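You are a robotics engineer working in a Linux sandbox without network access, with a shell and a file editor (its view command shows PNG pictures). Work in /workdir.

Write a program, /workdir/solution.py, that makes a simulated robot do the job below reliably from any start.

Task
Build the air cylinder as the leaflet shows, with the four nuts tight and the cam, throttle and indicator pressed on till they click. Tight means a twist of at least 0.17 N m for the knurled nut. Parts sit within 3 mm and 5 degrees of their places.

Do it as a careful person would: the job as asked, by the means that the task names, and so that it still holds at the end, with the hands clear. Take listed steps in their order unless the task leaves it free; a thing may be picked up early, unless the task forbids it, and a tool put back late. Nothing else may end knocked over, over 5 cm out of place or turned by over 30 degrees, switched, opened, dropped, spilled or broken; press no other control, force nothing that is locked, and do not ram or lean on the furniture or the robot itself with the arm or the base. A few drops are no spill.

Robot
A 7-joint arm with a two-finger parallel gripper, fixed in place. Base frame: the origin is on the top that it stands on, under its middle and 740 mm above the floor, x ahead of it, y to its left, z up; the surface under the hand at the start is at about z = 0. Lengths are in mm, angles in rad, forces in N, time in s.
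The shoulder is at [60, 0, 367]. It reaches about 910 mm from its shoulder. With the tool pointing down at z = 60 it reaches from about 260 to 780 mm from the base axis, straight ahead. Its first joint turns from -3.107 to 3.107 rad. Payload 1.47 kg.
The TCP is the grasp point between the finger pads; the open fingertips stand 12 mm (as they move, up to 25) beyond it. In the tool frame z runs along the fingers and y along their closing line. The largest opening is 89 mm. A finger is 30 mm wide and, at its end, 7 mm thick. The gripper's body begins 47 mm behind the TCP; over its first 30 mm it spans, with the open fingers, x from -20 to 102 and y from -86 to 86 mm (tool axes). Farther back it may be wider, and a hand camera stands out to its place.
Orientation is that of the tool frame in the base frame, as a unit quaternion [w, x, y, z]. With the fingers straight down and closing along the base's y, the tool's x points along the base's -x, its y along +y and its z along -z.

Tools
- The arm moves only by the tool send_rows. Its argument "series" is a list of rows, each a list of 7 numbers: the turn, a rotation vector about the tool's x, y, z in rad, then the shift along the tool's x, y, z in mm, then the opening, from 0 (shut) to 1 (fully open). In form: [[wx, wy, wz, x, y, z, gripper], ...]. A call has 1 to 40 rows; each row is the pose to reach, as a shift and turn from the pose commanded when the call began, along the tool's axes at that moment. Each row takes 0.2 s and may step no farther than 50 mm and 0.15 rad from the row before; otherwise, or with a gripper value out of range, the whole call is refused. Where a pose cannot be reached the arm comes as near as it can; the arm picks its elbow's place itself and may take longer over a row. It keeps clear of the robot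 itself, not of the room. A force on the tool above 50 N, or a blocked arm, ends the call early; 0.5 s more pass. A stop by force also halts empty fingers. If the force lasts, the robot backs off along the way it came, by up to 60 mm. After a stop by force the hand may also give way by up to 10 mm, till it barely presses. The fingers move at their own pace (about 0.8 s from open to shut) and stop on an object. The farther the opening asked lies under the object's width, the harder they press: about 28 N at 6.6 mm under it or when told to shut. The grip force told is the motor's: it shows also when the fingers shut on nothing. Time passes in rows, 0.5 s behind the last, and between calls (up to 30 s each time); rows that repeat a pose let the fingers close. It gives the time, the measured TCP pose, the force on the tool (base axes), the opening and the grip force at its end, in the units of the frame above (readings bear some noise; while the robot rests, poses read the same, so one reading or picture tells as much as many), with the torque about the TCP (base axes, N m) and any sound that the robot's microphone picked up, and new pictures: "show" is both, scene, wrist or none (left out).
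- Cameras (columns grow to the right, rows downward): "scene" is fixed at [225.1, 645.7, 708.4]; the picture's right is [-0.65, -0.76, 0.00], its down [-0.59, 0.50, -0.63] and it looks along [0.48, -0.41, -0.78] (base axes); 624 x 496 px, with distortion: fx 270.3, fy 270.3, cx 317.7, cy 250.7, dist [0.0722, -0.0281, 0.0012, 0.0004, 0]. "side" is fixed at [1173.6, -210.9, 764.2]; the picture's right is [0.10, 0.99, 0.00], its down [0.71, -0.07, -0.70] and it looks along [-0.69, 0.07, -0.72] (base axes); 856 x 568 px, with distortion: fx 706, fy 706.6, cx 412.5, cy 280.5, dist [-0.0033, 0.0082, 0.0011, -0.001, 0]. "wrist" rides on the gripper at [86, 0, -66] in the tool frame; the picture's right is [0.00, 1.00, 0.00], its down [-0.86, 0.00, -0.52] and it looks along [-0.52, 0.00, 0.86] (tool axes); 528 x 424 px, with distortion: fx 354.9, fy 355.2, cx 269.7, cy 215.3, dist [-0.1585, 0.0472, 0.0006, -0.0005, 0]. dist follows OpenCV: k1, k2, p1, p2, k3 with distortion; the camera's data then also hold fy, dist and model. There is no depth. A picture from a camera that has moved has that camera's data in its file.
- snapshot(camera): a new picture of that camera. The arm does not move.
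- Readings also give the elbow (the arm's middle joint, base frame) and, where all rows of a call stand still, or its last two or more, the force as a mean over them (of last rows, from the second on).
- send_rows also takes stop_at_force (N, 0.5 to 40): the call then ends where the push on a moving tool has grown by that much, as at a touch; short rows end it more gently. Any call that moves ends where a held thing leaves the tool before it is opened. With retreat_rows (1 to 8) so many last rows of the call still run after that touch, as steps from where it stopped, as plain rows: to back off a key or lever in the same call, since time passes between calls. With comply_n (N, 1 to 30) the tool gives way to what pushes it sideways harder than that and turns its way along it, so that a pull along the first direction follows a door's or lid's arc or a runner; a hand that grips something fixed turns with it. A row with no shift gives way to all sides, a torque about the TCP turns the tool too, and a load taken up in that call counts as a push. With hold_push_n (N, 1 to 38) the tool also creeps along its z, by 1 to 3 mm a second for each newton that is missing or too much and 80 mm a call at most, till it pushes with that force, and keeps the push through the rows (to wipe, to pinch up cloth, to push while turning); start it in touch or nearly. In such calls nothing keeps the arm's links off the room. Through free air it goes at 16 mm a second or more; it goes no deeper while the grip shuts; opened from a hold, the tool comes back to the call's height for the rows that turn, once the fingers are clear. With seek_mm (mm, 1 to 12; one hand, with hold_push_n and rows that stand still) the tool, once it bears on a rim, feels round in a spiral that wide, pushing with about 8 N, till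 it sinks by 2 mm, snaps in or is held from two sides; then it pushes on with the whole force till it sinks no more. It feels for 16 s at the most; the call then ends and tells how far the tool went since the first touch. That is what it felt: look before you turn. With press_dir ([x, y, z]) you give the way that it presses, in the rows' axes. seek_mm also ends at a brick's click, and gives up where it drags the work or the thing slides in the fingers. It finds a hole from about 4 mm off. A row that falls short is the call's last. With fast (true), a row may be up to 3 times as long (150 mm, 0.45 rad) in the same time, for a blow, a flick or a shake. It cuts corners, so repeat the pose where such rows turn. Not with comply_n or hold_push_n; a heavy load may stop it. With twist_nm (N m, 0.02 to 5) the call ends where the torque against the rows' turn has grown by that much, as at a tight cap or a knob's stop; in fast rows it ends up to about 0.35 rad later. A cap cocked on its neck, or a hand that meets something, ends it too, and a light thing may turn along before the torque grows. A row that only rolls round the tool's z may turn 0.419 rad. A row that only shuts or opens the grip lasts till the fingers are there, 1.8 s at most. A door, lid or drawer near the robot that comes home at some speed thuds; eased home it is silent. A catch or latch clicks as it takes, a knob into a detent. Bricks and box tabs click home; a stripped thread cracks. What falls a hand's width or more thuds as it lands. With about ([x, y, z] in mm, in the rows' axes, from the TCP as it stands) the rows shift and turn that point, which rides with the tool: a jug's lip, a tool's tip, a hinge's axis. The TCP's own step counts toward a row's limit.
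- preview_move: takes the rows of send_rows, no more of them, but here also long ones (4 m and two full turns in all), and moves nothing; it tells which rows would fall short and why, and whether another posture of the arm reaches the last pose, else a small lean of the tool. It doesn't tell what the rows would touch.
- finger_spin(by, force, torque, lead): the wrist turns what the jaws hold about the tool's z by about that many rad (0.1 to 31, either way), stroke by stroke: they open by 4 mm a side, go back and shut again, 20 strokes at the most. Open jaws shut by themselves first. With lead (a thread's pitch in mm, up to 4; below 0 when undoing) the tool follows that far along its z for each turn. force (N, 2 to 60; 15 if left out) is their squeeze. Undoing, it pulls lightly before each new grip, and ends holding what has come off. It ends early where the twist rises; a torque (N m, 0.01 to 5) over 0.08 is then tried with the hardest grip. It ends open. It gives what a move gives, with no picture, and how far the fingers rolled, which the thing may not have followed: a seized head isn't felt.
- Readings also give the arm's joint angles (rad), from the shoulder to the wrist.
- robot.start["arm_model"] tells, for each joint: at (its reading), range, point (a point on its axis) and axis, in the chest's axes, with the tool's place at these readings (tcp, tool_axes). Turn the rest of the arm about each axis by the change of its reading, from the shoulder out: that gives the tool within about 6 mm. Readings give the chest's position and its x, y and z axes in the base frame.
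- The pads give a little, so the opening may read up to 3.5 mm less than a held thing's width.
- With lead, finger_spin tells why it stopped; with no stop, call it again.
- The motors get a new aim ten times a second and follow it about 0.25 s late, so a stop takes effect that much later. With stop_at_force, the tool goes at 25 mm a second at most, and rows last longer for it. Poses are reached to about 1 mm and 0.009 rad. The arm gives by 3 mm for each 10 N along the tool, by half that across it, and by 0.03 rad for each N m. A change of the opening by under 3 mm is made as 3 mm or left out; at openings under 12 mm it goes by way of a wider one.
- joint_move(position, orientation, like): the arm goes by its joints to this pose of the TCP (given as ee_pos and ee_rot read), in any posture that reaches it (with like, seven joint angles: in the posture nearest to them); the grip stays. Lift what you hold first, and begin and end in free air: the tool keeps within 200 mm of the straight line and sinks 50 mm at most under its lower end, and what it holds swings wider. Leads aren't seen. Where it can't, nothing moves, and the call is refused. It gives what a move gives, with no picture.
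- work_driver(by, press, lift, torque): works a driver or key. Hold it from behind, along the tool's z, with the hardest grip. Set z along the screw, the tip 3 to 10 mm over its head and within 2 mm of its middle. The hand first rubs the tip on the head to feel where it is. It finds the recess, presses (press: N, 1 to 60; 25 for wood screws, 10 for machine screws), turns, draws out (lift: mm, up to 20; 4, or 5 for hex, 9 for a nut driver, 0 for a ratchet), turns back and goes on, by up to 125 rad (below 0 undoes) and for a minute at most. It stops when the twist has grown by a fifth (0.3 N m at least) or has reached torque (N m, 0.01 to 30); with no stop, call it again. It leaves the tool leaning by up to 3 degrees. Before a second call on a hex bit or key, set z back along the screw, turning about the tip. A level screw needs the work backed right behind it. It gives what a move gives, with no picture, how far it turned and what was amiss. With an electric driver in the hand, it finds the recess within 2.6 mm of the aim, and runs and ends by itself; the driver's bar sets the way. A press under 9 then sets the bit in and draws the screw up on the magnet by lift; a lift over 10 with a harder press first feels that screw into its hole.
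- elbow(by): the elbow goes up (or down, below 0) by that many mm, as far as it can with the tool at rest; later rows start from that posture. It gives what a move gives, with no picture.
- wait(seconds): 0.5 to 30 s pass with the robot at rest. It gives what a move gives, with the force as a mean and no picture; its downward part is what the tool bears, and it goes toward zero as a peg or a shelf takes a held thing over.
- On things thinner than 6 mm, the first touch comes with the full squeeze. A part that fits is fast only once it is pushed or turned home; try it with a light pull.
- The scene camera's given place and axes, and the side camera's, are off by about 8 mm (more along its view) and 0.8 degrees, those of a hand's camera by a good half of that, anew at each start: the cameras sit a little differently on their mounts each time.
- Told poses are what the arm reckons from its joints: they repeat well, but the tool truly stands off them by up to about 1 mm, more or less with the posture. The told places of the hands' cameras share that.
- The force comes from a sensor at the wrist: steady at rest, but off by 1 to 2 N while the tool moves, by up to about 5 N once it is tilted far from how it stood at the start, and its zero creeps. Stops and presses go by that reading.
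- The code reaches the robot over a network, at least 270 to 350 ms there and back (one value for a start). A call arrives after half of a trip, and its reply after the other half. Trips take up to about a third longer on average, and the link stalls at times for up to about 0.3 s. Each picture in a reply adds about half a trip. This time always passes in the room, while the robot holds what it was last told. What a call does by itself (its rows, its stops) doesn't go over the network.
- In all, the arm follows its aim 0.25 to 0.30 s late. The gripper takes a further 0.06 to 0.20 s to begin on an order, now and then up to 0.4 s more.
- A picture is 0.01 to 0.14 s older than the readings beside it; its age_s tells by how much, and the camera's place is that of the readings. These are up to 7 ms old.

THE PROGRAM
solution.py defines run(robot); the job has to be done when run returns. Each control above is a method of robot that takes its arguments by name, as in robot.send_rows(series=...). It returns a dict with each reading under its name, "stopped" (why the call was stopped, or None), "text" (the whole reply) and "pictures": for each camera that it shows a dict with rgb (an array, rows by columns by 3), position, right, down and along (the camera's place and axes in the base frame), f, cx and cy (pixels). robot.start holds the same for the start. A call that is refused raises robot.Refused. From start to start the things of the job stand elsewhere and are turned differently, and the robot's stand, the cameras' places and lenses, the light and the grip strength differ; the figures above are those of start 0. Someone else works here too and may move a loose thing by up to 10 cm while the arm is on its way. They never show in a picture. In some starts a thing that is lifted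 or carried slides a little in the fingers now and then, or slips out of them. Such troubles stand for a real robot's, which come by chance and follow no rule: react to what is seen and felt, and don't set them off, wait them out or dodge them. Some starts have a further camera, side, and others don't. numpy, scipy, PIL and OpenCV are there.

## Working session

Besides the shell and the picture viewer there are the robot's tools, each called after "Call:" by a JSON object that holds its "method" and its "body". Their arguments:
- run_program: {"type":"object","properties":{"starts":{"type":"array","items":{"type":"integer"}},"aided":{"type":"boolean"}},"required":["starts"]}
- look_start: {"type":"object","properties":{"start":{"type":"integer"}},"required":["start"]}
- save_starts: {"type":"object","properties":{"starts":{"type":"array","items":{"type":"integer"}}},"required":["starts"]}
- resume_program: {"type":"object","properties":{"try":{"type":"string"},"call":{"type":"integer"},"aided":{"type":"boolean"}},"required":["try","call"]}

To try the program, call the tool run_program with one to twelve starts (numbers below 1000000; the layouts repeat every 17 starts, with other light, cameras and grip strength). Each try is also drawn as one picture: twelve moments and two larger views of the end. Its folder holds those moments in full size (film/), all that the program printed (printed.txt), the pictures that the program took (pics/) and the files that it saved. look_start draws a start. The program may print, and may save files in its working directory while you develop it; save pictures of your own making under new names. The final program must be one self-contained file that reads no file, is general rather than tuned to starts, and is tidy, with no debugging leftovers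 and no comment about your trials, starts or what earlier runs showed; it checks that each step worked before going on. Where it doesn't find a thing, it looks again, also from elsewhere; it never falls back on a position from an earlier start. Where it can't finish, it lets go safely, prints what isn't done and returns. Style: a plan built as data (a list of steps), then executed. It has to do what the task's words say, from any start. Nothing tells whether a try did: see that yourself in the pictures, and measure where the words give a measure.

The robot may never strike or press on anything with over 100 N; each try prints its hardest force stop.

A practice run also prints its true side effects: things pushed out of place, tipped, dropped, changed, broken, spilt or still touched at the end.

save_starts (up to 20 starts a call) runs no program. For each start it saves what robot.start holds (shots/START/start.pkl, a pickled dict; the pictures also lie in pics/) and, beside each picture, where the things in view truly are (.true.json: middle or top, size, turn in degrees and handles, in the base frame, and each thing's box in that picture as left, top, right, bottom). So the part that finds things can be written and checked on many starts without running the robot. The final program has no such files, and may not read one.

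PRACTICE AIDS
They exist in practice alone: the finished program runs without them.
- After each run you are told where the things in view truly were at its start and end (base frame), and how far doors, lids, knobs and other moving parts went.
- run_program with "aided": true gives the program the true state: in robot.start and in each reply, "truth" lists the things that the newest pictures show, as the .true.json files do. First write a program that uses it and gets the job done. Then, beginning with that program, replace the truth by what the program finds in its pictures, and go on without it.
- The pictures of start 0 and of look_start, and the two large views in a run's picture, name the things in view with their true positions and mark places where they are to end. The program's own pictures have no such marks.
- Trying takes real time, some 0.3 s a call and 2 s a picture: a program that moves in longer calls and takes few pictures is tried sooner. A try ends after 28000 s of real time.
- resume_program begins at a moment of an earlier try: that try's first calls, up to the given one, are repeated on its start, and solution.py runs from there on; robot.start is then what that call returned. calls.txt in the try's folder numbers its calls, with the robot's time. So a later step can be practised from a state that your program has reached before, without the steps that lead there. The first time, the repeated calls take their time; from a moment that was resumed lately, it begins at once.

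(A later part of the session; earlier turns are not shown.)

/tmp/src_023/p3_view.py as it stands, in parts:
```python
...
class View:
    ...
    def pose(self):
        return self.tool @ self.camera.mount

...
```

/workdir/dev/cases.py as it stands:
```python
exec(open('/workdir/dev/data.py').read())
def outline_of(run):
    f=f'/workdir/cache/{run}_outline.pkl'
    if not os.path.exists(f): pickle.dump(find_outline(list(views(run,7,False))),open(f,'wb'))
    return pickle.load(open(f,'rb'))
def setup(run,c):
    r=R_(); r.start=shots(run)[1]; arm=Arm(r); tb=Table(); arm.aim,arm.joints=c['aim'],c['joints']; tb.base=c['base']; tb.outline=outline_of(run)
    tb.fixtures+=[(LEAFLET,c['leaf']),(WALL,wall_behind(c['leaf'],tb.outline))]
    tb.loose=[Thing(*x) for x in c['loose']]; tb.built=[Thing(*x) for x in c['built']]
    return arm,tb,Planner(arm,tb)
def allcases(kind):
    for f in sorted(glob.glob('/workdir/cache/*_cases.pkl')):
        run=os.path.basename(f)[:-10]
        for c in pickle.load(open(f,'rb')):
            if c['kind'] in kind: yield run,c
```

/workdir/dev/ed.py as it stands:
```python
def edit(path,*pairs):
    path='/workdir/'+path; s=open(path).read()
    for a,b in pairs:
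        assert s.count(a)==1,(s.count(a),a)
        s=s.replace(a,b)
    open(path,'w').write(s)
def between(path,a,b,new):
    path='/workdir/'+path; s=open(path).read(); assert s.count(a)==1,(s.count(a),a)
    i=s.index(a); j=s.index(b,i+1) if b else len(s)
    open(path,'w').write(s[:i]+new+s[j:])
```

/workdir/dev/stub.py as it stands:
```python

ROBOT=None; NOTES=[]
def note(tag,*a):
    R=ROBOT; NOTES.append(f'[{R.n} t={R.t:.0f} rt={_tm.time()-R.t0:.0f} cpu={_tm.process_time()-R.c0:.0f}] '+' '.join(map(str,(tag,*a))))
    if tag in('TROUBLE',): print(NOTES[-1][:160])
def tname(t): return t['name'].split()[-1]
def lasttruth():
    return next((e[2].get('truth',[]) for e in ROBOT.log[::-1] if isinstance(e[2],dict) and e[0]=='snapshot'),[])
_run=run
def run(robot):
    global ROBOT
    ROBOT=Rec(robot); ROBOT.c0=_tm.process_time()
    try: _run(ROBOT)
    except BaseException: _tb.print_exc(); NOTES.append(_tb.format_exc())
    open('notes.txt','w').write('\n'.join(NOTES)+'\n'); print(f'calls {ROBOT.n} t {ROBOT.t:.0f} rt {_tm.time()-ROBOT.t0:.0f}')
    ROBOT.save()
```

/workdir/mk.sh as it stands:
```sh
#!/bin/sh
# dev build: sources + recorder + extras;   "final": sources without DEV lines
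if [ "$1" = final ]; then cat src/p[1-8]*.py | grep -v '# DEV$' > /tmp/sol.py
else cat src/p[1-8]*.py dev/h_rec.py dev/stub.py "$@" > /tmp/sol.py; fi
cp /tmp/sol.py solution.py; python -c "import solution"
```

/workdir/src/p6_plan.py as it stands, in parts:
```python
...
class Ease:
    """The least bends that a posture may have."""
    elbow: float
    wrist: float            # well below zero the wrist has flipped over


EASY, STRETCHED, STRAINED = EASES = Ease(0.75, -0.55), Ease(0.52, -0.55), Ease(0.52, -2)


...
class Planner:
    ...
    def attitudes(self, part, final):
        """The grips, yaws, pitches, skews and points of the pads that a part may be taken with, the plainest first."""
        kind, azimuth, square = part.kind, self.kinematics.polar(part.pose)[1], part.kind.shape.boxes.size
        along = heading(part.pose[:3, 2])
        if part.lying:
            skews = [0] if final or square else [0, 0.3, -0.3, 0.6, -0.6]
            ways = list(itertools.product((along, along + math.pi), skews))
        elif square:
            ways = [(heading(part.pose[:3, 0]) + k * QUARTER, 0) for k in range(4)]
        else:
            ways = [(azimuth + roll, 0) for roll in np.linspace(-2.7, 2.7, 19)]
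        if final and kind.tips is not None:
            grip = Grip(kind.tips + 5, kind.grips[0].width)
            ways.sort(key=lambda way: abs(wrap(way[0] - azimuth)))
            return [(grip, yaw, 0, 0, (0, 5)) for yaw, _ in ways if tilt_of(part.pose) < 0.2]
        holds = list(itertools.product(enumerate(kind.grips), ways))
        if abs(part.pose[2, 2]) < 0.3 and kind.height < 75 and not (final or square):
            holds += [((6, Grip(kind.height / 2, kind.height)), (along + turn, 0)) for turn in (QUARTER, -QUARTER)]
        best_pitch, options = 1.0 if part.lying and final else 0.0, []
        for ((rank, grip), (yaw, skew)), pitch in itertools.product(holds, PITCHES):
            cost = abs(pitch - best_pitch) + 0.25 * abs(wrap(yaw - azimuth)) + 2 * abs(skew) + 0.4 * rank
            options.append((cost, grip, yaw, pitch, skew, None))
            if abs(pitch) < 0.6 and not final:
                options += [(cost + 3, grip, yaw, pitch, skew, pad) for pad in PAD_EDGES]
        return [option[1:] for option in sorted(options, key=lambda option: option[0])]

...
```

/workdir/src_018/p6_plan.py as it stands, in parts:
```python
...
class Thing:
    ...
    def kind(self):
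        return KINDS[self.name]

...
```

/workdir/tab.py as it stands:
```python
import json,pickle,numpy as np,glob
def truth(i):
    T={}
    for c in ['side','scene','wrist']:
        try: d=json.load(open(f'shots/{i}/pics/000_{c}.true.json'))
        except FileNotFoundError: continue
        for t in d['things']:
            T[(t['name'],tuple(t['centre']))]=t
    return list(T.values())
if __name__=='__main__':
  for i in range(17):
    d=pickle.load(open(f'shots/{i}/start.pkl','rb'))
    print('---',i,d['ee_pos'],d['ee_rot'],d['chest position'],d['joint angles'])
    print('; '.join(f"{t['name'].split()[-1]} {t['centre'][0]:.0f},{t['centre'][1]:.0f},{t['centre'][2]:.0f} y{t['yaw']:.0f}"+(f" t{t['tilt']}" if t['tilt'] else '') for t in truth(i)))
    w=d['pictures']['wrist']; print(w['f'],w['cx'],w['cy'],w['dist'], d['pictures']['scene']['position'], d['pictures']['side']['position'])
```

```bash
cd /workdir && sed -n 1,60p dev/tplan.py; (timeout 560 python dev/tplan.py plain 0 1 2 3 4 5 6 7 8 > /tmp/a.txt 2>&1 & timeout 560 python dev/tplan.py plain 9 10 11 12 13 14 15 16 > /tmp/b.txt 2>&1; wait); cut -c1-220 /tmp/a.txt /tmp/b.txt | tail -60
```

```text
exec(open('/workdir/dev/cases.py').read())
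sys.path.insert(0,'/workdir')
from tab import truth
LEAF={8:(419,-250,180),12:(223,-363,135),13:(207,-513,138),16:(200,-480,135)}
OUTL={}
for run in RUNS: OUTL[int(run.split('start')[1])%17]=run
def setup17(s):
    r=R_(); r.start=pickle.load(open(f'/workdir/shots/{s}/start.pkl','rb')); arm=Arm(r); tb=Table()
    arm.aim=hand_pose((420,0,400),0); arm.joints=arm.kinematics.solve(arm.aim)
    T=truth(s); lf=LEAF.get(s)
    for t in T:
        n=t['name'].split()[-1]; x,y,_=t['centre']; yaw=math.radians(t['yaw'])
        if n=='base': tb.base=planar(x,y,yaw)@planar(0,15)
        elif n=='leaflet': lf=(x,y,t['yaw'])
        else: tb.loose.append(Thing(n,KINDS[n].resting((x,y,0),yaw,math.radians(t['tilt']))))
    L=planar(lf[0],lf[1],math.radians(lf[2]))@planar(0,-96); tb.fixtures.append((LEAFLET,L))
    if s in OUTL: tb.outline=outline_of(OUTL[s]); tb.fixtures.append((WALL,wall_behind(L,tb.outline)))
    else:
        pts=np.array([t.middle[:2] for t in tb.loose]); pts=np.vstack([pts+100*toward(a)[:2] for a in np.arange(8)*math.pi/4])
        tb.outline=cv2.convexHull(pts.astype(np.float32))
    return arm,tb,Planner(arm,tb)
def at_ease(self,plan,lack):
    for k,self.ease in enumerate(EASES):
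        found=plan(); self.used=['',' STRETCH',' STRAIN'][k]
        if found is not None: break
    self.ease=EASY
    if found is None: raise Trouble(lack)
    return found
Planner.at_ease=at_ease
def do(arm,tb,pl,part,st):
    out=[]
    for k in range(5):
        t0=time.time()
        try: m=pl.next_move(part,st)
        except Trouble: out.append(f'FAIL at {part.middle.round()} r{arm.kinematics.polar(part.pose)[0]:.0f} tilt {tilt_of(part.pose):.2f} ({time.time()-t0:.1f}s)'); break
        a,b=arm.kinematics.polar(m.pick),arm.kinematics.polar(m.place)
        out.append(f'[r{a[0]:.0f} psi{a[3]:.1f} p{math.degrees(a[4]):.0f} w{m.width} e{np.linalg.norm(m.entry-m.pick):.0f} -> r{b[0]:.0f} psi{b[3]:.1f} p{math.degrees(b[4]):.0f}{pl.used} {time.time()-t0:.1f}s]')
        arm.aim=raised(m.place,50); arm.joints=arm.kinematics.solve(arm.aim,arm.kinematics.solve(m.place)); part.pose=m.place@m.held
        if m.final: break
        part.pose=rested(part.kind,part.pose)
    return out
STEPS=[s for s in PLAN if s.name in KINDS]
if __name__=='__main__':
  mode=sys.argv[1]
  for s in map(int,sys.argv[2:]):
    arm,tb,pl=setup17(s); print('---',s,flush=True); rng=np.random.default_rng(s)
    for st in STEPS:
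        part=min((t for t in tb.loose if t.name==st.name),key=lambda t:apart(t.middle,tb.base[:3,3])); tag=''
        if mode!='plain':
            for n in range(400):
                at=part.middle*(1,1,0)+toward(rng.uniform(0,7))*rng.uniform(50,100)
                if Terrain(tb.solids(without=part),int(part.kind.height/2+25-n/8)).height(at[None])[0]==0 and tb.inside(at)>30 and np.linalg.norm(at)<850: break
            tilt=rng.choice(part.kind.tilts) if mode=='fall' else part.kind.tilts[0]; tag=f'({tilt})'
            part.pose=part.kind.resting(at,rng.uniform(0,7),math.radians(tilt))
        out=do(arm,tb,pl,part,st)
        if len(out)>1 or ' p0 ' not in out[0]: print('  ',st.name,tag,*out,flush=True)
        part.lost=False; tb.build(part,st)
--- 6
   spring  [r813 psi0.0 p37 w36 e0 -> r672 psi0.0 p38 1.1s] [r680 psi0.0 p0 w36 e0 -> r499 psi-0.7 p0 0.1s]
   cap  [r739 psi-0.4 p15 w76 e0 -> r681 psi0.0 p15 0.3s] [r680 psi0.0 p0 w76 e0 -> r499 psi-0.7 p0 0.1s]
   throttle  [r291 psi-2.4 p-15 w17 e0 -> r450 psi1.8 p75 0.7s]
--- 7
   cap  [r824 psi0.3 p45 w76 e0 -> r678 psi-0.5 p45 0.8s] [r680 psi-0.5 p0 w76 e0 -> r424 psi0.0 p0 0.1s]
   nut  [r200 psi0.0 p-15 w22 e0 -> r379 psi0.0 p-15 0.5s] [r380 psi0.0 p0 w22 e0 -> r397 psi0.1 p0 0.0s]
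   cam  [r160 psi-0.0 p-30 w22 e0 -> r412 psi0.0 p-30 0.9s] [r410 psi0.0 p0 w22 e0 -> r424 psi0.0 p0 0.0s]
   indicator  [r280 psi-1.7 p53 w16 e0 -> r409 psi1.4 p-38 0.2s]
--- 8
   barrel  [r716 psi0.0 p7 w47 e0 -> r679 psi0.0 p7 0.2s] [r680 psi0.0 p0 w47 e0 -> r411 psi-0.1 p0 0.1s]
   cap  [r800 psi-0.3 p30 w76 e0 -> r680 psi0.0 p30 0.4s] [r680 psi0.0 p0 w76 e0 -> r411 psi-0.1 p0 0.1s]
   nut  [r311 psi-1.2 p7 w22 e0 -> r530 psi0.0 p7 0.1s] [r530 psi0.0 p0 w22 e0 -> r437 psi-0.0 p0 0.0s]
   throttle  [r269 psi-0.5 p0 w17 e0 -> r376 psi-0.5 p0 1.1s] [r376 psi2.6 p0 w17 e0 -> r440 psi-1.3 p90 0.5s]
   indicator  [r298 psi2.6 p-7 w16 e0 -> r397 psi-1.4 p83 0.6s]
--- 9
   barrel  [r819 psi0.0 p38 w47 e0 -> r674 psi-0.5 p38 1.1s] [r680 psi0.0 p0 w47 e0 -> r483 psi0.7 p0 0.1s]
   cap  [r770 psi-0.4 p23 w76 e0 -> r681 psi0.0 p22 0.3s] [r680 psi0.0 p0 w76 e0 -> r483 psi0.7 p0 0.0s]
   throttle  [r350 psi1.3 p38 w17 e0 -> r556 psi1.1 p-52 0.1s]
   indicator  [r507 psi-0.1 p0 w16 e0 -> r494 psi-0.5 p0 1.1s] [r496 psi2.6 p-7 w16 e0 -> r526 psi-1.8 p83 0.5s]
--- 10
   barrel  [r738 psi0.0 p7 w47 e0 -> r679 psi0.0 p7 0.3s] [r680 psi0.0 p0 w47 e0 -> r416 psi-0.6 p0 0.0s]
   cap  [r774 psi0.2 p23 w76 e0 -> r681 psi0.0 p23 0.3s] [r680 psi0.0 p0 w76 e0 -> r416 psi-0.6 p0 0.1s]
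   nut  [r189 psi0.0 p-23 w22 e0 -> r381 psi0.0 p-23 0.7s] [r380 psi0.0 p0 w22 e0 -> r377 psi-0.6 p0 0.0s]
   bush  [r796 psi0.0 p30 w22 e0 -> r674 psi0.0 p30 0.7s] [r680 psi0.0 p0 w22 e0 -> r416 psi-0.6 p0 0.0s]
   throttle  [r459 psi-0.1 p0 w17 e0 -> r468 psi-1.0 p0 0.9s] [r461 psi-1.0 p60 w17 e0 -> r355 psi-2.0 p-30 0.1s]
   indicator  [r252 psi-0.6 p0 w16 e0 -> r527 psi1.0 p0 2.7s] [r524 psi1.0 p38 w16 e0 -> r384 psi-2.5 p-52 0.1s]
--- 11
   piston  [r734 psi-0.0 p30 w10 e0 -> r673 psi0.0 p30 0.3s] [r680 psi0.0 p0 w10 e0 -> r614 psi-0.2 p0 0.0s]
   sleeve  [r783 psi0.0 p22 w20 e0 -> r529 psi0.0 p23 0.5s] [r530 psi0.0 p0 w20 e0 -> r614 psi-0.2 p0 0.0s]
   cap  [r790 psi-0.1 p30 w28 e0 -> r677 psi0.0 p30 0.8s] [r680 psi0.0 p0 w76 e0 -> r614 psi-0.2 p0 0.0s]
   nut  [r217 psi-0.9 p-8 w22 e0 -> r380 psi0.0 p-7 0.3s] [r380 psi0.0 p0 w22 e0 -> r582 psi-0.2 p0 0.1s]
   throttle  [r402 psi1.1 p38 w17 e0 -> r581 psi-1.6 p-52 0.2s]
   indicator  [r450 psi0.9 p45 w16 e0 -> r625 psi-1.6 p-45 0.2s]
--- 12
   piston  [r783 psi0.0 p30 w10 e0 -> r673 psi0.0 p30 0.3s] [r680 psi0.0 p0 w10 e0 -> r394 psi0.1 p0 0.1s]
   spring  [r824 psi0.0 p45 w36 e0 -> r672 psi-0.5 p45 1.3s] [r680 psi0.0 p0 w36 e0 -> r394 psi0.1 p0 0.1s]
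   throttle  [r448 psi-1.5 p0 w17 e0 -> r444 psi-0.5 p0 0.8s] [r455 psi2.7 p60 w17 e0 -> r314 psi-2.5 p-30 0.2s]
   indicator  [r375 psi0.4 p0 w16 e0 -> r386 psi-0.5 p0 1.2s] [r398 psi2.7 p60 w16 e0 -> r325 psi-2.1 p-30 0.2s]
--- 13
   throttle  [r347 psi-1.4 p0 w17 e0 -> r384 psi0.5 p0 0.7s] [r395 psi-2.7 p60 w17 e0 -> r430 psi-1.9 p-30 0.2s]
   indicator  [r349 psi0.2 p0 w16 e0 -> r377 psi-1.0 p0 1.3s] [r374 psi-1.0 p38 w16 e0 -> r461 psi-2.4 p-52 0.1s]
--- 14
   piston  [r863 psi0.0 p52 w10 e0 -> r671 psi-0.5 p52 STRETCH 26.3s] [r680 psi0.0 p0 w10 e0 -> r501 psi-0.2 p0 0.1s]
   spring  [r712 psi0.0 p7 w36 e0 -> r678 psi0.0 p7 0.2s] [r680 psi0.0 p0 w36 e0 -> r501 psi-0.2 p0 0.0s]
   nut  [r206 psi-0.0 p-7 w22 e0 -> r380 psi0.0 p-7 0.3s] [r380 psi0.0 p0 w22 e0 -> r533 psi-0.2 p0 0.0s]
   bush  [r735 psi0.0 p7 w22 e0 -> r678 psi0.0 p7 0.3s] [r680 psi0.0 p0 w22 e0 -> r501 psi-0.2 p0 0.1s]
   throttle  [r406 psi0.1 p0 w17 e0 -> r406 psi0.5 p0 1.0s] [r406 psi-2.6 p0 w17 e0 -> r527 psi-1.1 p90 0.6s]
   indicator  [r257 psi-0.9 p0 w16 e0 -> r374 psi-0.5 p0 2.5s] [r374 psi2.6 p0 w16 e0 -> r495 psi-1.6 p90 0.7s]
--- 15
   cap  [r791 psi-0.0 p30 w76 e0 -> r680 psi0.0 p30 0.7s] [r680 psi0.0 p0 w76 e0 -> r467 psi-0.1 p0 0.0s]
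   nut  [r192 psi0.0 p-23 w22 e0 -> r381 psi0.0 p-23 0.6s] [r380 psi0.0 p0 w22 e0 -> r437 psi-0.0 p0 0.0s]
   cam  [r379 psi-0.6 p15 w22 e0 -> r383 psi-0.5 p15 0.7s] [r380 psi0.0 p0 w22 e0 -> r467 psi-0.1 p0 0.0s]
--- 16
   cap  [r762 psi-0.8 p23 w76 e0 -> r681 psi0.0 p23 0.3s] [r680 psi0.0 p0 w76 e0 -> r514 psi-0.2 p0 0.0s]
   nut  [r216 psi0.0 p-15 w22 e0 -> r379 psi0.5 p-15 0.5s] [r380 psi0.6 p0 w22 e0 -> r546 psi-0.2 p0 0.0s]
   nut  [r154 psi0.0 p-23 w22 e0 -> r381 psi0.0 p-22 0.4s] [r380 psi0.0 p0 w22 e0 -> r538 psi-0.1 p0 0.0s]
   bush  [r748 psi0.0 p15 w22 e0 -> r677 psi0.0 p15 0.4s] [r680 psi0.0 p0 w22 e0 -> r514 psi-0.2 p0 0.0s]
   throttle  [r373 psi-1.6 p53 w17 e0 -> r586 psi-0.9 p-38 0.2s]
   indicator  [r302 psi-1.5 p0 w16 e0 -> r380 psi-1.5 p0 2.0s] [r379 psi-1.6 p60 w16 e0 -> r594 psi-0.7 p-30 0.1s]
```

```bash
cd /workdir && PYTHONPATH=dev python - <<'E'
from ed import *
edit('src/p6_plan.py',
 ('''    """The least bends that a posture may have."""
    elbow: float
    wrist: float            # well below zero the wrist has flipped over


EASY, STRETCHED, STRAINED = EASES = Ease(0.75, -0.55), Ease(0.52, -0.55), Ease(0.52, -2)
''','''    """How awkward a move may be."""
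    elbow: float            # the least bends of the posture
    wrist: float            # well below zero the wrist has flipped over
    odd_grips: bool = False  # by a part's ends, or with the edges of the pads


EASY, STRAINED = Ease(0.75, -0.55), Ease(0.52, -2, True)
EASES = (EASY, Ease(0.52, -0.55), Ease(0.52, -0.55, True), STRAINED)
'''),
 ("""        if abs(part.pose[2, 2]) < 0.3 and kind.height < 75 and not (final or square):
""","""        odd = self.ease.odd_grips and not (final or square)
        if odd and abs(part.pose[2, 2]) < 0.3 and kind.height < 75:
"""),
 ("            if abs(pitch) < 0.6 and not final:\n","            if odd and abs(pitch) < 0.6:\n"))
edit('dev/tplan.py',("['',' STRETCH',' STRAIN']","['',' STRETCH',' ODD',' STRAIN']"))
E
python dev/t31.py | grep -v ' s$' | cut -c1-150; (timeout 500 python dev/tplan.py moved 0 1 2 3 4 5 6 7 8 > /tmp/a.txt 2>&1 & timeout 500 python dev/tplan.py moved 9 10 11 12 13 14 15 16 > /tmp/b.txt 2>&1; wait); grep -hE "FAIL|STR|ODD|^---|Error" /tmp/a.txt /tmp/b.txt | cut -c1-220
```

```text
noway_023_start170_482.pkl bush [ 509.58 -408.26   22.01] tilt 0.0 in base [-50.21   1.96  22.01] axis [0. 0. 1.] polar [607.29  -0.74] leaflet [-196.
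    there is no way to take the bush 0 []
noway_023_start174_264.pkl spring [  54.34 -333.98   17.6 ] tilt 1.57 in base [ 249.   -238.21   17.6 ] axis [0.83 0.56 0.  ] polar [312.4   -1.58] le
   -> [324.89  -1.57  34.6    2.75  -0.13] [388.65  -1.25  34.6    0.49  -0.13] False 36
noway_023_start180_357.pkl nut [ 313.13 -328.14   38.25] tilt 1.57 in base [ 22.69 -37.39  38.25] axis [-0.76 -0.65  0.  ] polar [422.92  -0.91] leafl
    there is no way to take the nut 0 []
noway_023_start180_817.pkl throttle [ 745.52 -406.89    8.55] tilt 1.57 in base [157.86 380.52   8.55] axis [-0.83  0.56  0.  ] polar [799.38  -0.57] 
   -> [796.45  -0.54  30.18   0.07   0.52] [680.    -0.54  27.71   0.     0.  ] False 48
noway_023_start180_852.pkl indicator [ 313.97 -226.91    8.  ] tilt 1.57 in base [-77.89 -23.17   8.  ] axis [ 0.19 -0.98  0.  ] polar [351.36  -0.68]
    there is no way to take the indicator 0 []
noway_023_start182_302.pkl nut [ 396.71 -101.85   18.05] tilt 0.0 in base [-51.21 -40.77  18.05] axis [0. 0. 1.] polar [351.87  -0.29] leaflet [ 151.5
   -> [353.2   -0.25  41.47   1.46  -0.26] [394.62  -0.12  31.92   0.    -0.26] False 22
--- 0
--- 1
--- 2
--- 3
--- 4
--- 5
--- 6
--- 7
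--- 8
--- 9
--- 10
--- 11
--- 12
--- 13
--- 14
--- 15
--- 16
```

```bash
cd /workdir && ./mk.sh && tail -5 solution.py
```

```text
    ROBOT=Rec(robot); ROBOT.c0=_tm.process_time()
    try: _run(ROBOT)
    except BaseException: _tb.print_exc(); NOTES.append(_tb.format_exc())
    open('notes.txt','w').write('\n'.join(NOTES)+'\n'); print(f'calls {ROBOT.n} t {ROBOT.t:.0f} rt {_tm.time()-ROBOT.t0:.0f}')
    ROBOT.save()
```

Call:
{"method": "run_program", "body": {"starts": [204,212,217,218,220,206,208,216,219,211,205,215], "aided": true}}

```text
start 204: the program ran to its end; ended at 1294 s after 519 calls; force stops 0; side effects: none; picture: runs/024_start204/film.png
truly, at the start (base frame, mm): cylinder base middle [489.0, -360.0, 63.0], turned 133.0 degrees; cylinder barrel middle [678.0, -519.0, 35.0], turned -114.0 degrees; piston middle [350.0, -295.0, 64.0], turned -42.0 degrees; stop sleeve middle [628.0, -200.0, 10.0], turned -99.0 degrees; return spring middle [615.0, -293.0, 22.0], turned -82.0 degrees; front cap middle [726.0, -375.0, 18.0], turned 68.0 degrees; guide bush middle [568.0, -479.0, 12.0], turned -132.0 degrees; knurled nut middle [453.0, -139.0, 9.0], turned -21.0 degrees; knurled nut middle [231.0, 64.0, 9.0], turned -161.0 degrees; knurled nut middle [347.0, 47.0, 9.0], turned -86.0 degrees; knurled nut middle [363.0, -8.0, 9.0], turned 138.0 degrees; trip cam middle [291.0, -176.0, 12.0], turned 5.0 degrees; air throttle middle [434.0, -5.0, 9.0], turned -28.0 degrees; pressure indicator middle [384.0, -103.0, 8.0], turned -105.0 degrees; leaflet middle [246.0, -436.0, 133.0], turned 145.0 degrees; fitting holder middle [258.0, -95.0, 9.0], turned 135.0 degrees
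truly, at the end (base frame, mm): cylinder base middle [487.0, -360.0, 63.0], turned 131.0 degrees; cylinder barrel middle [475.0, -370.0, 65.0], turned -123.0 degrees; piston middle [476.0, -371.0, 99.0], turned -46.0 degrees; stop sleeve middle [476.0, -370.0, 61.0], turned -105.0 degrees; return spring middle [476.0, -370.0, 73.0], turned -100.0 degrees; front cap middle [475.0, -370.0, 112.0], turned 41.0 degrees; guide bush middle [475.0, -370.0, 128.0], turned -140.0 degrees; knurled nut middle [473.0, -410.0, 122.0], turned -74.0 degrees; knurled nut middle [515.0, -373.0, 122.0], turned 99.0 degrees; knurled nut middle [436.0, -368.0, 122.0], turned -176.0 degrees; knurled nut middle [478.0, -331.0, 122.0], turned 54.0 degrees; trip cam middle [476.0, -371.0, 165.0], turned -8.0 degrees; air throttle middle [537.0, -346.0, 56.0], turned 41.0 degrees; pressure indicator middle [508.0, -313.0, 53.0], turned 35.0 degrees; leaflet middle [246.0, -436.0, 133.0], turned 145.0 degrees
The air cylinder is built.
calls 519 t 1294 rt 1437

start 212: the program ran to its end; ended at 1378 s after 541 calls; force stops 0; side effects: none; picture: runs/024_start212/film.png
truly, at the start (base frame, mm): cylinder base middle [472.0, 34.0, 63.0], turned 176.0 degrees; cylinder barrel middle [777.0, -19.0, 35.0], turned 66.0 degrees; piston middle [645.0, 170.0, 64.0], turned 124.0 degrees; stop sleeve middle [745.0, -107.0, 10.0], turned 0.0 degrees; return spring middle [542.0, -85.0, 22.0], turned -154.0 degrees; front cap middle [842.0, 169.0, 18.0], turned -93.0 degrees; guide bush middle [594.0, 79.0, 12.0], turned 74.0 degrees; knurled nut middle [516.0, 226.0, 9.0], turned 23.0 degrees; knurled nut middle [370.0, 18.0, 9.0], turned -151.0 degrees; knurled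 nut middle [459.0, 160.0, 9.0], turned 7.0 degrees; knurled nut middle [583.0, 36.0, 9.0], turned 34.0 degrees; trip cam middle [296.0, 182.0, 12.0], turned 138.0 degrees; air throttle middle [240.0, 205.0, 9.0], turned -158.0 degrees; pressure indicator middle [354.0, -72.0, 8.0], turned 137.0 degrees; leaflet middle [334.0, -247.0, 133.0], turned -176.0 degrees; fitting holder middle [250.0, -35.0, 9.0], turned 180.0 degrees
truly, at the end (base frame, mm): cylinder base middle [471.0, 33.0, 63.0], turned 175.0 degrees; cylinder barrel middle [470.0, 18.0, 65.0], turned 62.0 degrees; piston middle [470.0, 18.0, 99.0], turned 98.0 degrees; stop sleeve middle [470.0, 18.0, 61.0], turned 5.0 degrees; return spring middle [471.0, 19.0, 73.0], turned -146.0 degrees; front cap middle [470.0, 18.0, 112.0], turned -95.0 degrees; guide bush middle [470.0, 18.0, 128.0], turned 106.0 degrees; knurled nut middle [500.0, 44.0, 122.0], turned -39.0 degrees; knurled nut middle [440.0, -7.0, 122.0], turned -121.0 degrees; knurled nut middle [445.0, 49.0, 122.0], turned -59.0 degrees; knurled nut middle [495.0, -12.0, 122.0], turned -17.0 degrees; trip cam middle [470.0, 18.0, 165.0], turned 95.0 degrees; air throttle middle [497.0, 78.0, 56.0], turned 140.0 degrees; pressure indicator middle [454.0, 82.0, 53.0], turned 107.0 degrees; leaflet middle [334.0, -247.0, 133.0], turned -176.0 degrees; fitting holder middle [250.0, -35.0, 9.0], turned 180.0 degrees
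The air cylinder is built.
calls 541 t 1378 rt 1496

start 217: the program ran to its end; ended at 1346 s after 536 calls; force stops 0; side effects: none; picture: runs/024_start217/film.png
truly, at the start (base frame, mm): cylinder base middle [420.0, -308.0, 63.0], turned -64.0 degrees; cylinder barrel middle [562.0, -266.0, 35.0], turned -62.0 degrees; piston middle [488.0, -481.0, 64.0], turned 76.0 degrees; stop sleeve middle [258.0, -210.0, 10.0], turned -120.0 degrees; return spring middle [247.0, -321.0, 22.0], turned -148.0 degrees; front cap middle [642.0, -328.0, 18.0], turned -3.0 degrees; guide bush middle [333.0, -411.0, 12.0], turned -12.0 degrees; knurled nut middle [459.0, -158.0, 9.0], turned -33.0 degrees; knurled nut middle [522.0, -139.0, 9.0], turned 157.0 degrees; knurled nut middle [335.0, -182.0, 9.0], turned 23.0 degrees; knurled nut middle [343.0, -10.0, 9.0], turned -52.0 degrees; trip cam middle [334.0, -82.0, 12.0], turned 26.0 degrees; air throttle middle [377.0, -140.0, 9.0], turned -105.0 degrees; pressure indicator middle [412.0, -49.0, 8.0], turned -178.0 degrees; leaflet middle [207.0, -513.0, 133.0], turned 138.0 degrees; fitting holder middle [187.0, -166.0, 9.0], turned 135.0 degrees
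truly, at the end (base frame, mm): cylinder base middle [419.0, -307.0, 63.0], turned -64.0 degrees; cylinder barrel middle [433.0, -300.0, 65.0], turned -97.0 degrees; piston middle [433.0, -300.0, 99.0], turned 60.0 degrees; stop sleeve middle [432.0, -301.0, 61.0], turned -133.0 degrees; return spring middle [434.0, -299.0, 73.0], turned -150.0 degrees; front cap middle [432.0, -300.0, 112.0], turned -64.0 degrees; guide bush middle [432.0, -300.0, 128.0], turned -21.0 degrees; knurled nut middle [446.0, -262.0, 122.0], turned -100.0 degrees; knurled nut middle [470.0, -313.0, 122.0], turned 79.0 degrees; knurled nut middle [420.0, -337.0, 122.0], turned -72.0 degrees; knurled nut middle [395.0, -287.0, 122.0], turned -142.0 degrees; trip cam middle [433.0, -300.0, 165.0], turned -21.0 degrees; air throttle middle [368.0, -308.0, 56.0], turned -128.0 degrees; pressure indicator middle [387.0, -347.0, 53.0], turned 119.0 degrees; leaflet middle [207.0, -513.0, 133.0], turned 138.0 degrees; fitting holder middle [187.0, -166.0, 9.0], turned 135.0 degrees
The air cylinder is built.
calls 536 t 1346 rt 1517

start 218: the program ran to its end; ended at 1456 s after 569 calls; force stops 0; side effects: none; picture: runs/024_start218/film.png
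truly, at the start (base frame, mm): cylinder base middle [538.0, 158.0, 63.0], turned -173.0 degrees; cylinder barrel middle [631.0, 305.0, 35.0], turned -65.0 degrees; piston middle [908.0, 207.0, 64.0], turned -17.0 degrees; stop sleeve middle [666.0, 124.0, 10.0], turned 28.0 degrees; return spring middle [774.0, 7.0, 22.0], turned -22.0 degrees; front cap middle [726.0, 233.0, 18.0], turned -96.0 degrees; guide bush middle [795.0, -55.0, 12.0], turned -24.0 degrees; knurled nut middle [199.0, 152.0, 9.0], turned -141.0 degrees; knurled nut middle [403.0, 136.0, 9.0], turned 105.0 degrees; knurled nut middle [335.0, 213.0, 9.0], turned -40.0 degrees; knurled nut middle [346.0, 319.0, 9.0], turned 62.0 degrees; trip cam middle [313.0, 124.0, 12.0], turned -156.0 degrees; air throttle middle [417.0, 202.0, 9.0], turned -147.0 degrees; pressure indicator middle [183.0, 231.0, 8.0], turned -167.0 degrees; fitting holder middle [250.0, 65.0, 9.0], turned -180.0 degrees
truly, at the end (base frame, mm): cylinder base middle [538.0, 156.0, 63.0], turned -174.0 degrees; cylinder barrel middle [539.0, 141.0, 65.0], turned -88.0 degrees; piston middle [539.0, 141.0, 99.0], turned -53.0 degrees; stop sleeve middle [539.0, 140.0, 61.0], turned 23.0 degrees; return spring middle [538.0, 141.0, 73.0], turned -10.0 degrees; front cap middle [539.0, 141.0, 112.0], turned -85.0 degrees; guide bush middle [539.0, 141.0, 128.0], turned -19.0 degrees; knurled nut middle [564.0, 172.0, 122.0], turned 143.0 degrees; knurled nut middle [570.0, 116.0, 122.0], turned 30.0 degrees; knurled nut middle [508.0, 167.0, 122.0], turned -123.0 degrees; knurled nut middle [514.0, 111.0, 122.0], turned -12.0 degrees; trip cam middle [539.0, 141.0, 165.0], turned -176.0 degrees; air throttle middle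 [555.0, 205.0, 56.0], turned 154.0 degrees; pressure indicator middle [511.0, 201.0, 53.0], turned -160.0 degrees; leaflet middle [395.0, -141.0, 133.0], turned 165.0 degrees; fitting holder middle [250.0, 65.0, 9.0], turned -180.0 degrees
The air cylinder is built.
calls 569 t 1456 rt 1573

start 220: the program ran to its end; ended at 1412 s after 574 calls; force stops 0; side effects: none; picture: runs/024_start220/film.png
truly, at the start (base frame, mm): cylinder base middle [512.0, -274.0, 63.0], turned 50.0 degrees; cylinder barrel middle [439.0, -372.0, 35.0], turned -135.0 degrees; piston middle [652.0, -240.0, 64.0], turned -157.0 degrees; stop sleeve middle [496.0, -99.0, 10.0], turned 135.0 degrees; return spring middle [457.0, -143.0, 22.0], turned -25.0 degrees; front cap middle [552.0, -581.0, 18.0], turned -3.0 degrees; guide bush middle [703.0, -389.0, 12.0], turned 68.0 degrees; knurled nut middle [196.0, 71.0, 9.0], turned 27.0 degrees; knurled nut middle [264.0, -74.0, 9.0], turned 43.0 degrees; knurled nut middle [328.0, 22.0, 9.0], turned -112.0 degrees; knurled nut middle [385.0, -153.0, 9.0], turned 179.0 degrees; trip cam middle [347.0, -32.0, 12.0], turned -43.0 degrees; air throttle middle [290.0, -293.0, 9.0], turned 37.0 degrees; pressure indicator middle [283.0, -205.0, 8.0], turned 55.0 degrees; leaflet middle [171.0, -455.0, 133.0], turned 133.0 degrees; fitting holder middle [223.0, -131.0, 9.0], turned 135.0 degrees
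truly, at the end (base frame, mm): cylinder base middle [503.0, -275.0, 63.0], turned 62.0 degrees; cylinder barrel middle [490.0, -269.0, 65.0], turned -119.0 degrees; piston middle [490.0, -269.0, 99.0], turned -163.0 degrees; stop sleeve middle [491.0, -268.0, 61.0], turned 105.0 degrees; return spring middle [490.0, -269.0, 73.0], turned -38.0 degrees; front cap middle [489.0, -268.0, 112.0], turned 61.0 degrees; guide bush middle [490.0, -269.0, 128.0], turned 79.0 degrees; knurled nut middle [501.0, -306.0, 122.0], turned -57.0 degrees; knurled nut middle [528.0, -257.0, 122.0], turned 1.0 degrees; knurled nut middle [478.0, -230.0, 122.0], turned -179.0 degrees; knurled nut middle [452.0, -280.0, 122.0], turned 166.0 degrees; trip cam middle [490.0, -269.0, 165.0], turned -65.0 degrees; air throttle middle [534.0, -317.0, 56.0], turned 18.0 degrees; pressure indicator middle [555.0, -278.0, 53.0], turned -47.0 degrees; leaflet middle [171.0, -455.0, 133.0], turned 133.0 degrees; fitting holder middle [223.0, -131.0, 9.0], turned 135.0 degrees
[109 t=243 rt=256 cpu=21] TROUBLE the cap slipped out
[377 t=885 rt=1045 cpu=36] TROUBLE the hand does not get round the nut
The air cylinder is built.
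calls 574 t 1412 rt 1586

start 206: the program ran to its end; ended at 1312 s after 527 calls; force stops 0; side effects: none; picture: runs/024_start206/film.png
truly, at the start (base frame, mm): cylinder base middle [455.0, -203.0, 63.0], turned 135.0 degrees; cylinder barrel middle [555.0, -7.0, 35.0], turned -27.0 degrees; piston middle [709.0, -154.0, 64.0], turned 179.0 degrees; stop sleeve middle [609.0, -215.0, 10.0], turned 23.0 degrees; return spring middle [625.0, -139.0, 22.0], turned -163.0 degrees; front cap middle [626.0, -332.0, 18.0], turned 110.0 degrees; guide bush middle [779.0, -419.0, 12.0], turned -120.0 degrees; knurled nut middle [523.0, -297.0, 9.0], turned -180.0 degrees; knurled nut middle [538.0, -78.0, 9.0], turned 170.0 degrees; knurled nut middle [498.0, 34.0, 9.0], turned -13.0 degrees; knurled nut middle [381.0, -104.0, 9.0], turned 69.0 degrees; trip cam middle [319.0, -75.0, 12.0], turned 86.0 degrees; air throttle middle [360.0, 90.0, 9.0], turned 111.0 degrees; pressure indicator middle [341.0, 12.0, 8.0], turned 174.0 degrees; fitting holder middle [258.0, -25.0, 9.0], turned 135.0 degrees; leaflet middle [223.0, -365.0, 133.0], turned 138.0 degrees
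truly, at the end (base frame, mm): cylinder base middle [454.0, -201.0, 63.0], turned 136.0 degrees; cylinder barrel middle [444.0, -212.0, 65.0], turned -69.0 degrees; piston middle [444.0, -212.0, 99.0], turned 149.0 degrees; stop sleeve middle [445.0, -212.0, 61.0], turned -7.0 degrees; return spring middle [443.0, -213.0, 73.0], turned 167.0 degrees; front cap middle [443.0, -211.0, 112.0], turned 136.0 degrees; guide bush middle [444.0, -212.0, 128.0], turned -152.0 degrees; knurled nut middle [444.0, -251.0, 122.0], turned 148.0 degrees; knurled nut middle [404.0, -213.0, 122.0], turned 102.0 degrees; knurled nut middle [483.0, -211.0, 122.0], turned -81.0 degrees; knurled nut middle [443.0, -172.0, 122.0], turned -1.0 degrees; trip cam middle [444.0, -212.0, 165.0], turned 58.0 degrees; air throttle middle [502.0, -182.0, 56.0], turned 46.0 degrees; pressure indicator middle [470.0, -152.0, 53.0], turned 147.0 degrees; leaflet middle [223.0, -365.0, 133.0], turned 138.0 degrees; fitting holder middle [258.0, -25.0, 9.0], turned 135.0 degrees
The air cylinder is built.
calls 527 t 1312 rt 1451

start 208: the program ran to its end; ended at 1431 s after 562 calls; force stops 0; side effects: none; picture: runs/024_start208/film.png
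truly, at the start (base frame, mm): cylinder base middle [385.0, -284.0, 63.0], turned -130.0 degrees; cylinder barrel middle [563.0, -327.0, 35.0], turned 155.0 degrees; piston middle [549.0, -638.0, 64.0], turned -68.0 degrees; stop sleeve middle [608.0, -587.0, 10.0], turned 171.0 degrees; return spring middle [209.0, -353.0, 22.0], turned 102.0 degrees; front cap middle [642.0, -492.0, 18.0], turned 3.0 degrees; guide bush middle [297.0, -427.0, 12.0], turned -119.0 degrees; knurled nut middle [292.0, -211.0, 9.0], turned -139.0 degrees; knurled nut middle [395.0, -148.0, 9.0], turned -79.0 degrees; knurled nut middle [479.0, -354.0, 9.0], turned 128.0 degrees; knurled nut middle [200.0, -130.0, 9.0], turned 171.0 degrees; trip cam middle [314.0, -153.0, 12.0], turned 128.0 degrees; air throttle middle [252.0, -65.0, 9.0], turned 83.0 degrees; pressure indicator middle [349.0, -38.0, 8.0], turned 174.0 degrees
truly, at the end (base frame, mm): cylinder base middle [383.0, -285.0, 63.0], turned -131.0 degrees; cylinder barrel middle [395.0, -295.0, 65.0], turned 147.0 degrees; piston middle [395.0, -295.0, 99.0], turned -52.0 degrees; stop sleeve middle [395.0, -295.0, 61.0], turned 173.0 degrees; return spring middle [395.0, -295.0, 73.0], turned 119.0 degrees; front cap middle [395.0, -295.0, 112.0], turned -41.0 degrees; guide bush middle [395.0, -295.0, 128.0], turned -99.0 degrees; knurled nut middle [355.0, -298.0, 122.0], turned -120.0 degrees; knurled nut middle [397.0, -334.0, 122.0], turned -131.0 degrees; knurled nut middle [434.0, -292.0, 122.0], turned 100.0 degrees; knurled nut middle [392.0, -255.0, 122.0], turned 144.0 degrees; trip cam middle [395.0, -295.0, 165.0], turned 118.0 degrees; air throttle middle [362.0, -238.0, 56.0], turned 85.0 degrees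; pressure indicator middle [333.0, -271.0, 53.0], turned -125.0 degrees; fitting holder middle [152.0, -201.0, 9.0], turned 135.0 degrees; leaflet middle [122.0, -542.0, 133.0], turned 142.0 degrees
The air cylinder is built.
calls 562 t 1431 rt 1559

start 216: the program ran to its end; ended at 1318 s after 517 calls; force stops 0; side effects: none; picture: runs/024_start216/film.png
truly, at the start (base frame, mm): cylinder base middle [405.0, -158.0, 63.0], turned -108.0 degrees; cylinder barrel middle [596.0, -143.0, 35.0], turned -56.0 degrees; piston middle [716.0, -440.0, 64.0], turned 129.0 degrees; stop sleeve middle [497.0, -337.0, 10.0], turned -116.0 degrees; return spring middle [814.0, -355.0, 22.0], turned -56.0 degrees; front cap middle [632.0, -338.0, 18.0], turned 168.0 degrees; guide bush middle [458.0, 65.0, 12.0], turned 28.0 degrees; knurled nut middle [573.0, -218.0, 9.0], turned 27.0 degrees; knurled nut middle [386.0, 9.0, 9.0], turned 157.0 degrees; knurled nut middle [272.0, 207.0, 9.0], turned -147.0 degrees; knurled nut middle [544.0, 25.0, 9.0], turned -114.0 degrees; trip cam middle [296.0, 50.0, 12.0], turned 33.0 degrees; air throttle middle [507.0, -18.0, 9.0], turned -88.0 degrees; pressure indicator middle [412.0, 111.0, 8.0], turned 39.0 degrees; leaflet middle [339.0, -411.0, 133.0], turned 141.0 degrees; fitting holder middle [293.0, -60.0, 9.0], turned 135.0 degrees
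truly, at the end (base frame, mm): cylinder base middle [405.0, -160.0, 63.0], turned -110.0 degrees; cylinder barrel middle [420.0, -165.0, 65.0], turned -61.0 degrees; piston middle [420.0, -165.0, 99.0], turned 143.0 degrees; stop sleeve middle [420.0, -165.0, 61.0], turned -84.0 degrees; return spring middle [420.0, -165.0, 73.0], turned -80.0 degrees; front cap middle [420.0, -164.0, 112.0], turned 160.0 degrees; guide bush middle [420.0, -165.0, 128.0], turned -2.0 degrees; knurled nut middle [455.0, -148.0, 122.0], turned 3.0 degrees; knurled nut middle [384.0, -182.0, 122.0], turned 84.0 degrees; knurled nut middle [403.0, -129.0, 122.0], turned 120.0 degrees; knurled nut middle [436.0, -201.0, 122.0], turned -169.0 degrees; trip cam middle [420.0, -165.0, 165.0], turned 1.0 degrees; air throttle middle [369.0, -123.0, 56.0], turned 167.0 degrees; pressure indicator middle [354.0, -165.0, 53.0], turned -172.0 degrees; leaflet middle [339.0, -411.0, 133.0], turned 141.0 degrees; fitting holder middle [293.0, -60.0, 9.0], turned 135.0 degrees
The air cylinder is built.
calls 517 t 1318 rt 1403

start 219: the program ran to its end; ended at 1441 s after 573 calls; force stops 0; side effects: none; picture: runs/024_start219/film.png
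truly, at the start (base frame, mm): cylinder base middle [404.0, -318.0, 63.0], turned 130.0 degrees; cylinder barrel middle [484.0, -502.0, 35.0], turned 12.0 degrees; piston middle [611.0, -440.0, 64.0], turned 48.0 degrees; stop sleeve middle [583.0, -226.0, 10.0], turned 25.0 degrees; return spring middle [300.0, -402.0, 22.0], turned 135.0 degrees; front cap middle [729.0, -423.0, 18.0], turned -34.0 degrees; guide bush middle [286.0, -144.0, 12.0], turned 18.0 degrees; knurled nut middle [232.0, -83.0, 9.0], turned -141.0 degrees; knurled nut middle [416.0, -32.0, 9.0], turned 112.0 degrees; knurled nut middle [350.0, -170.0, 9.0], turned -22.0 degrees; knurled nut middle [404.0, -127.0, 9.0], turned -70.0 degrees; trip cam middle [301.0, -290.0, 12.0], turned 10.0 degrees; air throttle middle [298.0, -52.0, 9.0], turned 82.0 degrees; pressure indicator middle [331.0, -231.0, 8.0], turned 85.0 degrees
truly, at the end (base frame, mm): cylinder base middle [402.0, -318.0, 63.0], turned 129.0 degrees; cylinder barrel middle [391.0, -327.0, 65.0], turned 33.0 degrees; piston middle [391.0, -327.0, 99.0], turned 36.0 degrees; stop sleeve middle [391.0, -327.0, 61.0], turned -6.0 degrees; return spring middle [390.0, -327.0, 73.0], turned 88.0 degrees; front cap middle [391.0, -327.0, 112.0], turned -51.0 degrees; guide bush middle [391.0, -328.0, 128.0], turned -3.0 degrees; knurled nut middle [351.0, -323.0, 122.0], turned 162.0 degrees; knurled nut middle [430.0, -331.0, 122.0], turned 39.0 degrees; knurled nut middle [386.0, -366.0, 122.0], turned -67.0 degrees; knurled nut middle [395.0, -288.0, 122.0], turned -140.0 degrees; trip cam middle [391.0, -327.0, 165.0], turned 44.0 degrees; air throttle middle [453.0, -305.0, 56.0], turned 49.0 degrees; pressure indicator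 middle [425.0, -271.0, 53.0], turned 57.0 degrees; leaflet middle [247.0, -556.0, 133.0], turned 133.0 degrees; fitting holder middle [187.0, -166.0, 9.0], turned 135.0 degrees
The air cylinder is built.
calls 573 t 1441 rt 1580

start 211: the program ran to its end; ended at 1484 s after 554 calls; force stops 0; side effects: none; picture: runs/024_start211/film.png
truly, at the start (base frame, mm): cylinder base middle [367.0, -292.0, 63.0], turned 135.0 degrees; cylinder barrel middle [437.0, -371.0, 35.0], turned 53.0 degrees; piston middle [505.0, -332.0, 64.0], turned 54.0 degrees; stop sleeve middle [363.0, -133.0, 10.0], turned 149.0 degrees; return spring middle [211.0, -329.0, 22.0], turned 172.0 degrees; front cap middle [692.0, -533.0, 18.0], turned 157.0 degrees; guide bush middle [452.0, -436.0, 12.0], turned -91.0 degrees; knurled nut middle [535.0, -230.0, 9.0], turned -53.0 degrees; knurled nut middle [443.0, -149.0, 9.0], turned -7.0 degrees; knurled nut middle [201.0, -144.0, 9.0], turned -2.0 degrees; knurled nut middle [353.0, -38.0, 9.0], turned -168.0 degrees; trip cam middle [217.0, -15.0, 12.0], turned 176.0 degrees; air throttle middle [300.0, -172.0, 9.0], turned -31.0 degrees; pressure indicator middle [318.0, -102.0, 8.0], turned 63.0 degrees
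truly, at the end (base frame, mm): cylinder base middle [365.0, -293.0, 63.0], turned 134.0 degrees; cylinder barrel middle [355.0, -303.0, 65.0], turned 51.0 degrees; piston middle [355.0, -303.0, 99.0], turned 44.0 degrees; stop sleeve middle [355.0, -303.0, 61.0], turned 139.0 degrees; return spring middle [355.0, -305.0, 73.0], turned -172.0 degrees; front cap middle [355.0, -303.0, 112.0], turned 134.0 degrees; guide bush middle [355.0, -303.0, 128.0], turned -95.0 degrees; knurled nut middle [355.0, -263.0, 122.0], turned -119.0 degrees; knurled nut middle [354.0, -343.0, 122.0], turned -58.0 degrees; knurled nut middle [315.0, -302.0, 122.0], turned -38.0 degrees; knurled nut middle [394.0, -304.0, 122.0], turned 123.0 degrees; trip cam middle [355.0, -303.0, 165.0], turned 136.0 degrees; air throttle middle [415.0, -276.0, 56.0], turned 74.0 degrees; pressure indicator middle [384.0, -244.0, 53.0], turned 73.0 degrees; fitting holder middle [152.0, -201.0, 9.0], turned 135.0 degrees; leaflet middle [188.0, -594.0, 133.0], turned 140.0 degrees
[107 t=257 rt=270 cpu=31] TROUBLE the cap slipped out
The air cylinder is built.
calls 554 t 1484 rt 1652

start 205: the program ran to its end; ended at 1253 s after 496 calls; force stops 0; side effects: none; picture: runs/024_start205/film.png
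truly, at the start (base frame, mm): cylinder base middle [484.0, 331.0, 63.0], turned -173.0 degrees; cylinder barrel middle [709.0, 207.0, 35.0], turned 38.0 degrees; piston middle [426.0, 22.0, 64.0], turned 56.0 degrees; stop sleeve middle [663.0, 282.0, 10.0], turned -167.0 degrees; return spring middle [623.0, 104.0, 22.0], turned 78.0 degrees; front cap middle [418.0, 190.0, 18.0], turned -77.0 degrees; guide bush middle [557.0, 130.0, 12.0], turned -129.0 degrees; knurled nut middle [258.0, 239.0, 9.0], turned 65.0 degrees; knurled nut middle [391.0, 352.0, 9.0], turned -97.0 degrees; knurled nut middle [278.0, 183.0, 9.0], turned 89.0 degrees; knurled nut middle [505.0, 24.0, 9.0], turned 126.0 degrees; trip cam middle [298.0, 63.0, 12.0], turned 79.0 degrees; air throttle middle [232.0, 312.0, 9.0], turned -39.0 degrees; pressure indicator middle [351.0, 315.0, 8.0], turned -95.0 degrees; leaflet middle [495.0, -135.0, 133.0], turned -176.0 degrees
truly, at the end (base frame, mm): cylinder base middle [484.0, 330.0, 63.0], turned -173.0 degrees; cylinder barrel middle [486.0, 315.0, 65.0], turned 28.0 degrees; piston middle [486.0, 315.0, 99.0], turned 60.0 degrees; stop sleeve middle [486.0, 315.0, 61.0], turned -171.0 degrees; return spring middle [487.0, 316.0, 73.0], turned 81.0 degrees; front cap middle [486.0, 315.0, 112.0], turned -173.0 degrees; guide bush middle [486.0, 315.0, 128.0], turned -136.0 degrees; knurled nut middle [454.0, 340.0, 122.0], turned -24.0 degrees; knurled nut middle [517.0, 291.0, 122.0], turned -81.0 degrees; knurled nut middle [461.0, 284.0, 122.0], turned 19.0 degrees; knurled nut middle [510.0, 347.0, 122.0], turned 103.0 degrees; trip cam middle [486.0, 315.0, 165.0], turned 73.0 degrees; air throttle middle [500.0, 380.0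, 56.0], turned 105.0 degrees; pressure indicator middle [456.0, 374.0, 53.0], turned 127.0 degrees; fitting holder middle [200.0, 115.0, 9.0], turned 180.0 degrees
The air cylinder is built.
calls 496 t 1252 rt 1448

start 215: the program ran to its end; ended at 1316 s after 534 calls; force stops 0; side effects: none; picture: runs/024_start215/film.png
truly, at the start (base frame, mm): cylinder base middle [612.0, 263.0, 63.0], turned 15.0 degrees; cylinder barrel middle [430.0, 352.0, 35.0], turned -56.0 degrees; piston middle [799.0, 51.0, 64.0], turned 176.0 degrees; stop sleeve middle [734.0, 400.0, 10.0], turned -141.0 degrees; return spring middle [667.0, 47.0, 22.0], turned 100.0 degrees; front cap middle [797.0, 294.0, 18.0], turned 15.0 degrees; guide bush middle [503.0, 114.0, 12.0], turned -27.0 degrees; knurled nut middle [434.0, 418.0, 9.0], turned -166.0 degrees; knurled nut middle [448.0, 231.0, 9.0], turned 38.0 degrees; knurled nut middle [191.0, 367.0, 9.0], turned 89.0 degrees; knurled nut middle [171.0, 187.0, 9.0], turned 134.0 degrees; trip cam middle [137.0, 251.0, 12.0], turned -47.0 degrees; air throttle middle [396.0, 228.0, 9.0], turned -85.0 degrees; pressure indicator middle [300.0, 392.0, 8.0], turned -73.0 degrees; leaflet middle [377.0, -84.0, 133.0], turned 179.0 degrees; fitting holder middle [250.0, 165.0, 9.0], turned 180.0 degrees
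truly, at the end (base frame, mm): cylinder base middle [612.0, 263.0, 63.0], turned 15.0 degrees; cylinder barrel middle [609.0, 277.0, 65.0], turned -85.0 degrees; piston middle [609.0, 278.0, 99.0], turned -173.0 degrees; stop sleeve middle [609.0, 277.0, 61.0], turned -167.0 degrees; return spring middle [607.0, 277.0, 73.0], turned 114.0 degrees; front cap middle [608.0, 277.0, 112.0], turned 15.0 degrees; guide bush middle [609.0, 277.0, 128.0], turned -22.0 degrees; knurled nut middle [642.0, 258.0, 122.0], turned 119.0 degrees; knurled nut middle [574.0, 297.0, 122.0], turned 0.0 degrees; knurled nut middle [628.0, 312.0, 122.0], turned 2.0 degrees; knurled nut middle [588.0, 243.0, 122.0], turned 119.0 degrees; trip cam middle [609.0, 278.0, 165.0], turned -105.0 degrees; air throttle middle [603.0, 212.0, 56.0], turned -73.0 degrees; pressure indicator middle [645.0, 223.0, 53.0], turned -73.0 degrees; leaflet middle [377.0, -84.0, 133.0], turned 179.0 degrees
The air cylinder is built.
calls 534 t 1316 rt 1428
```

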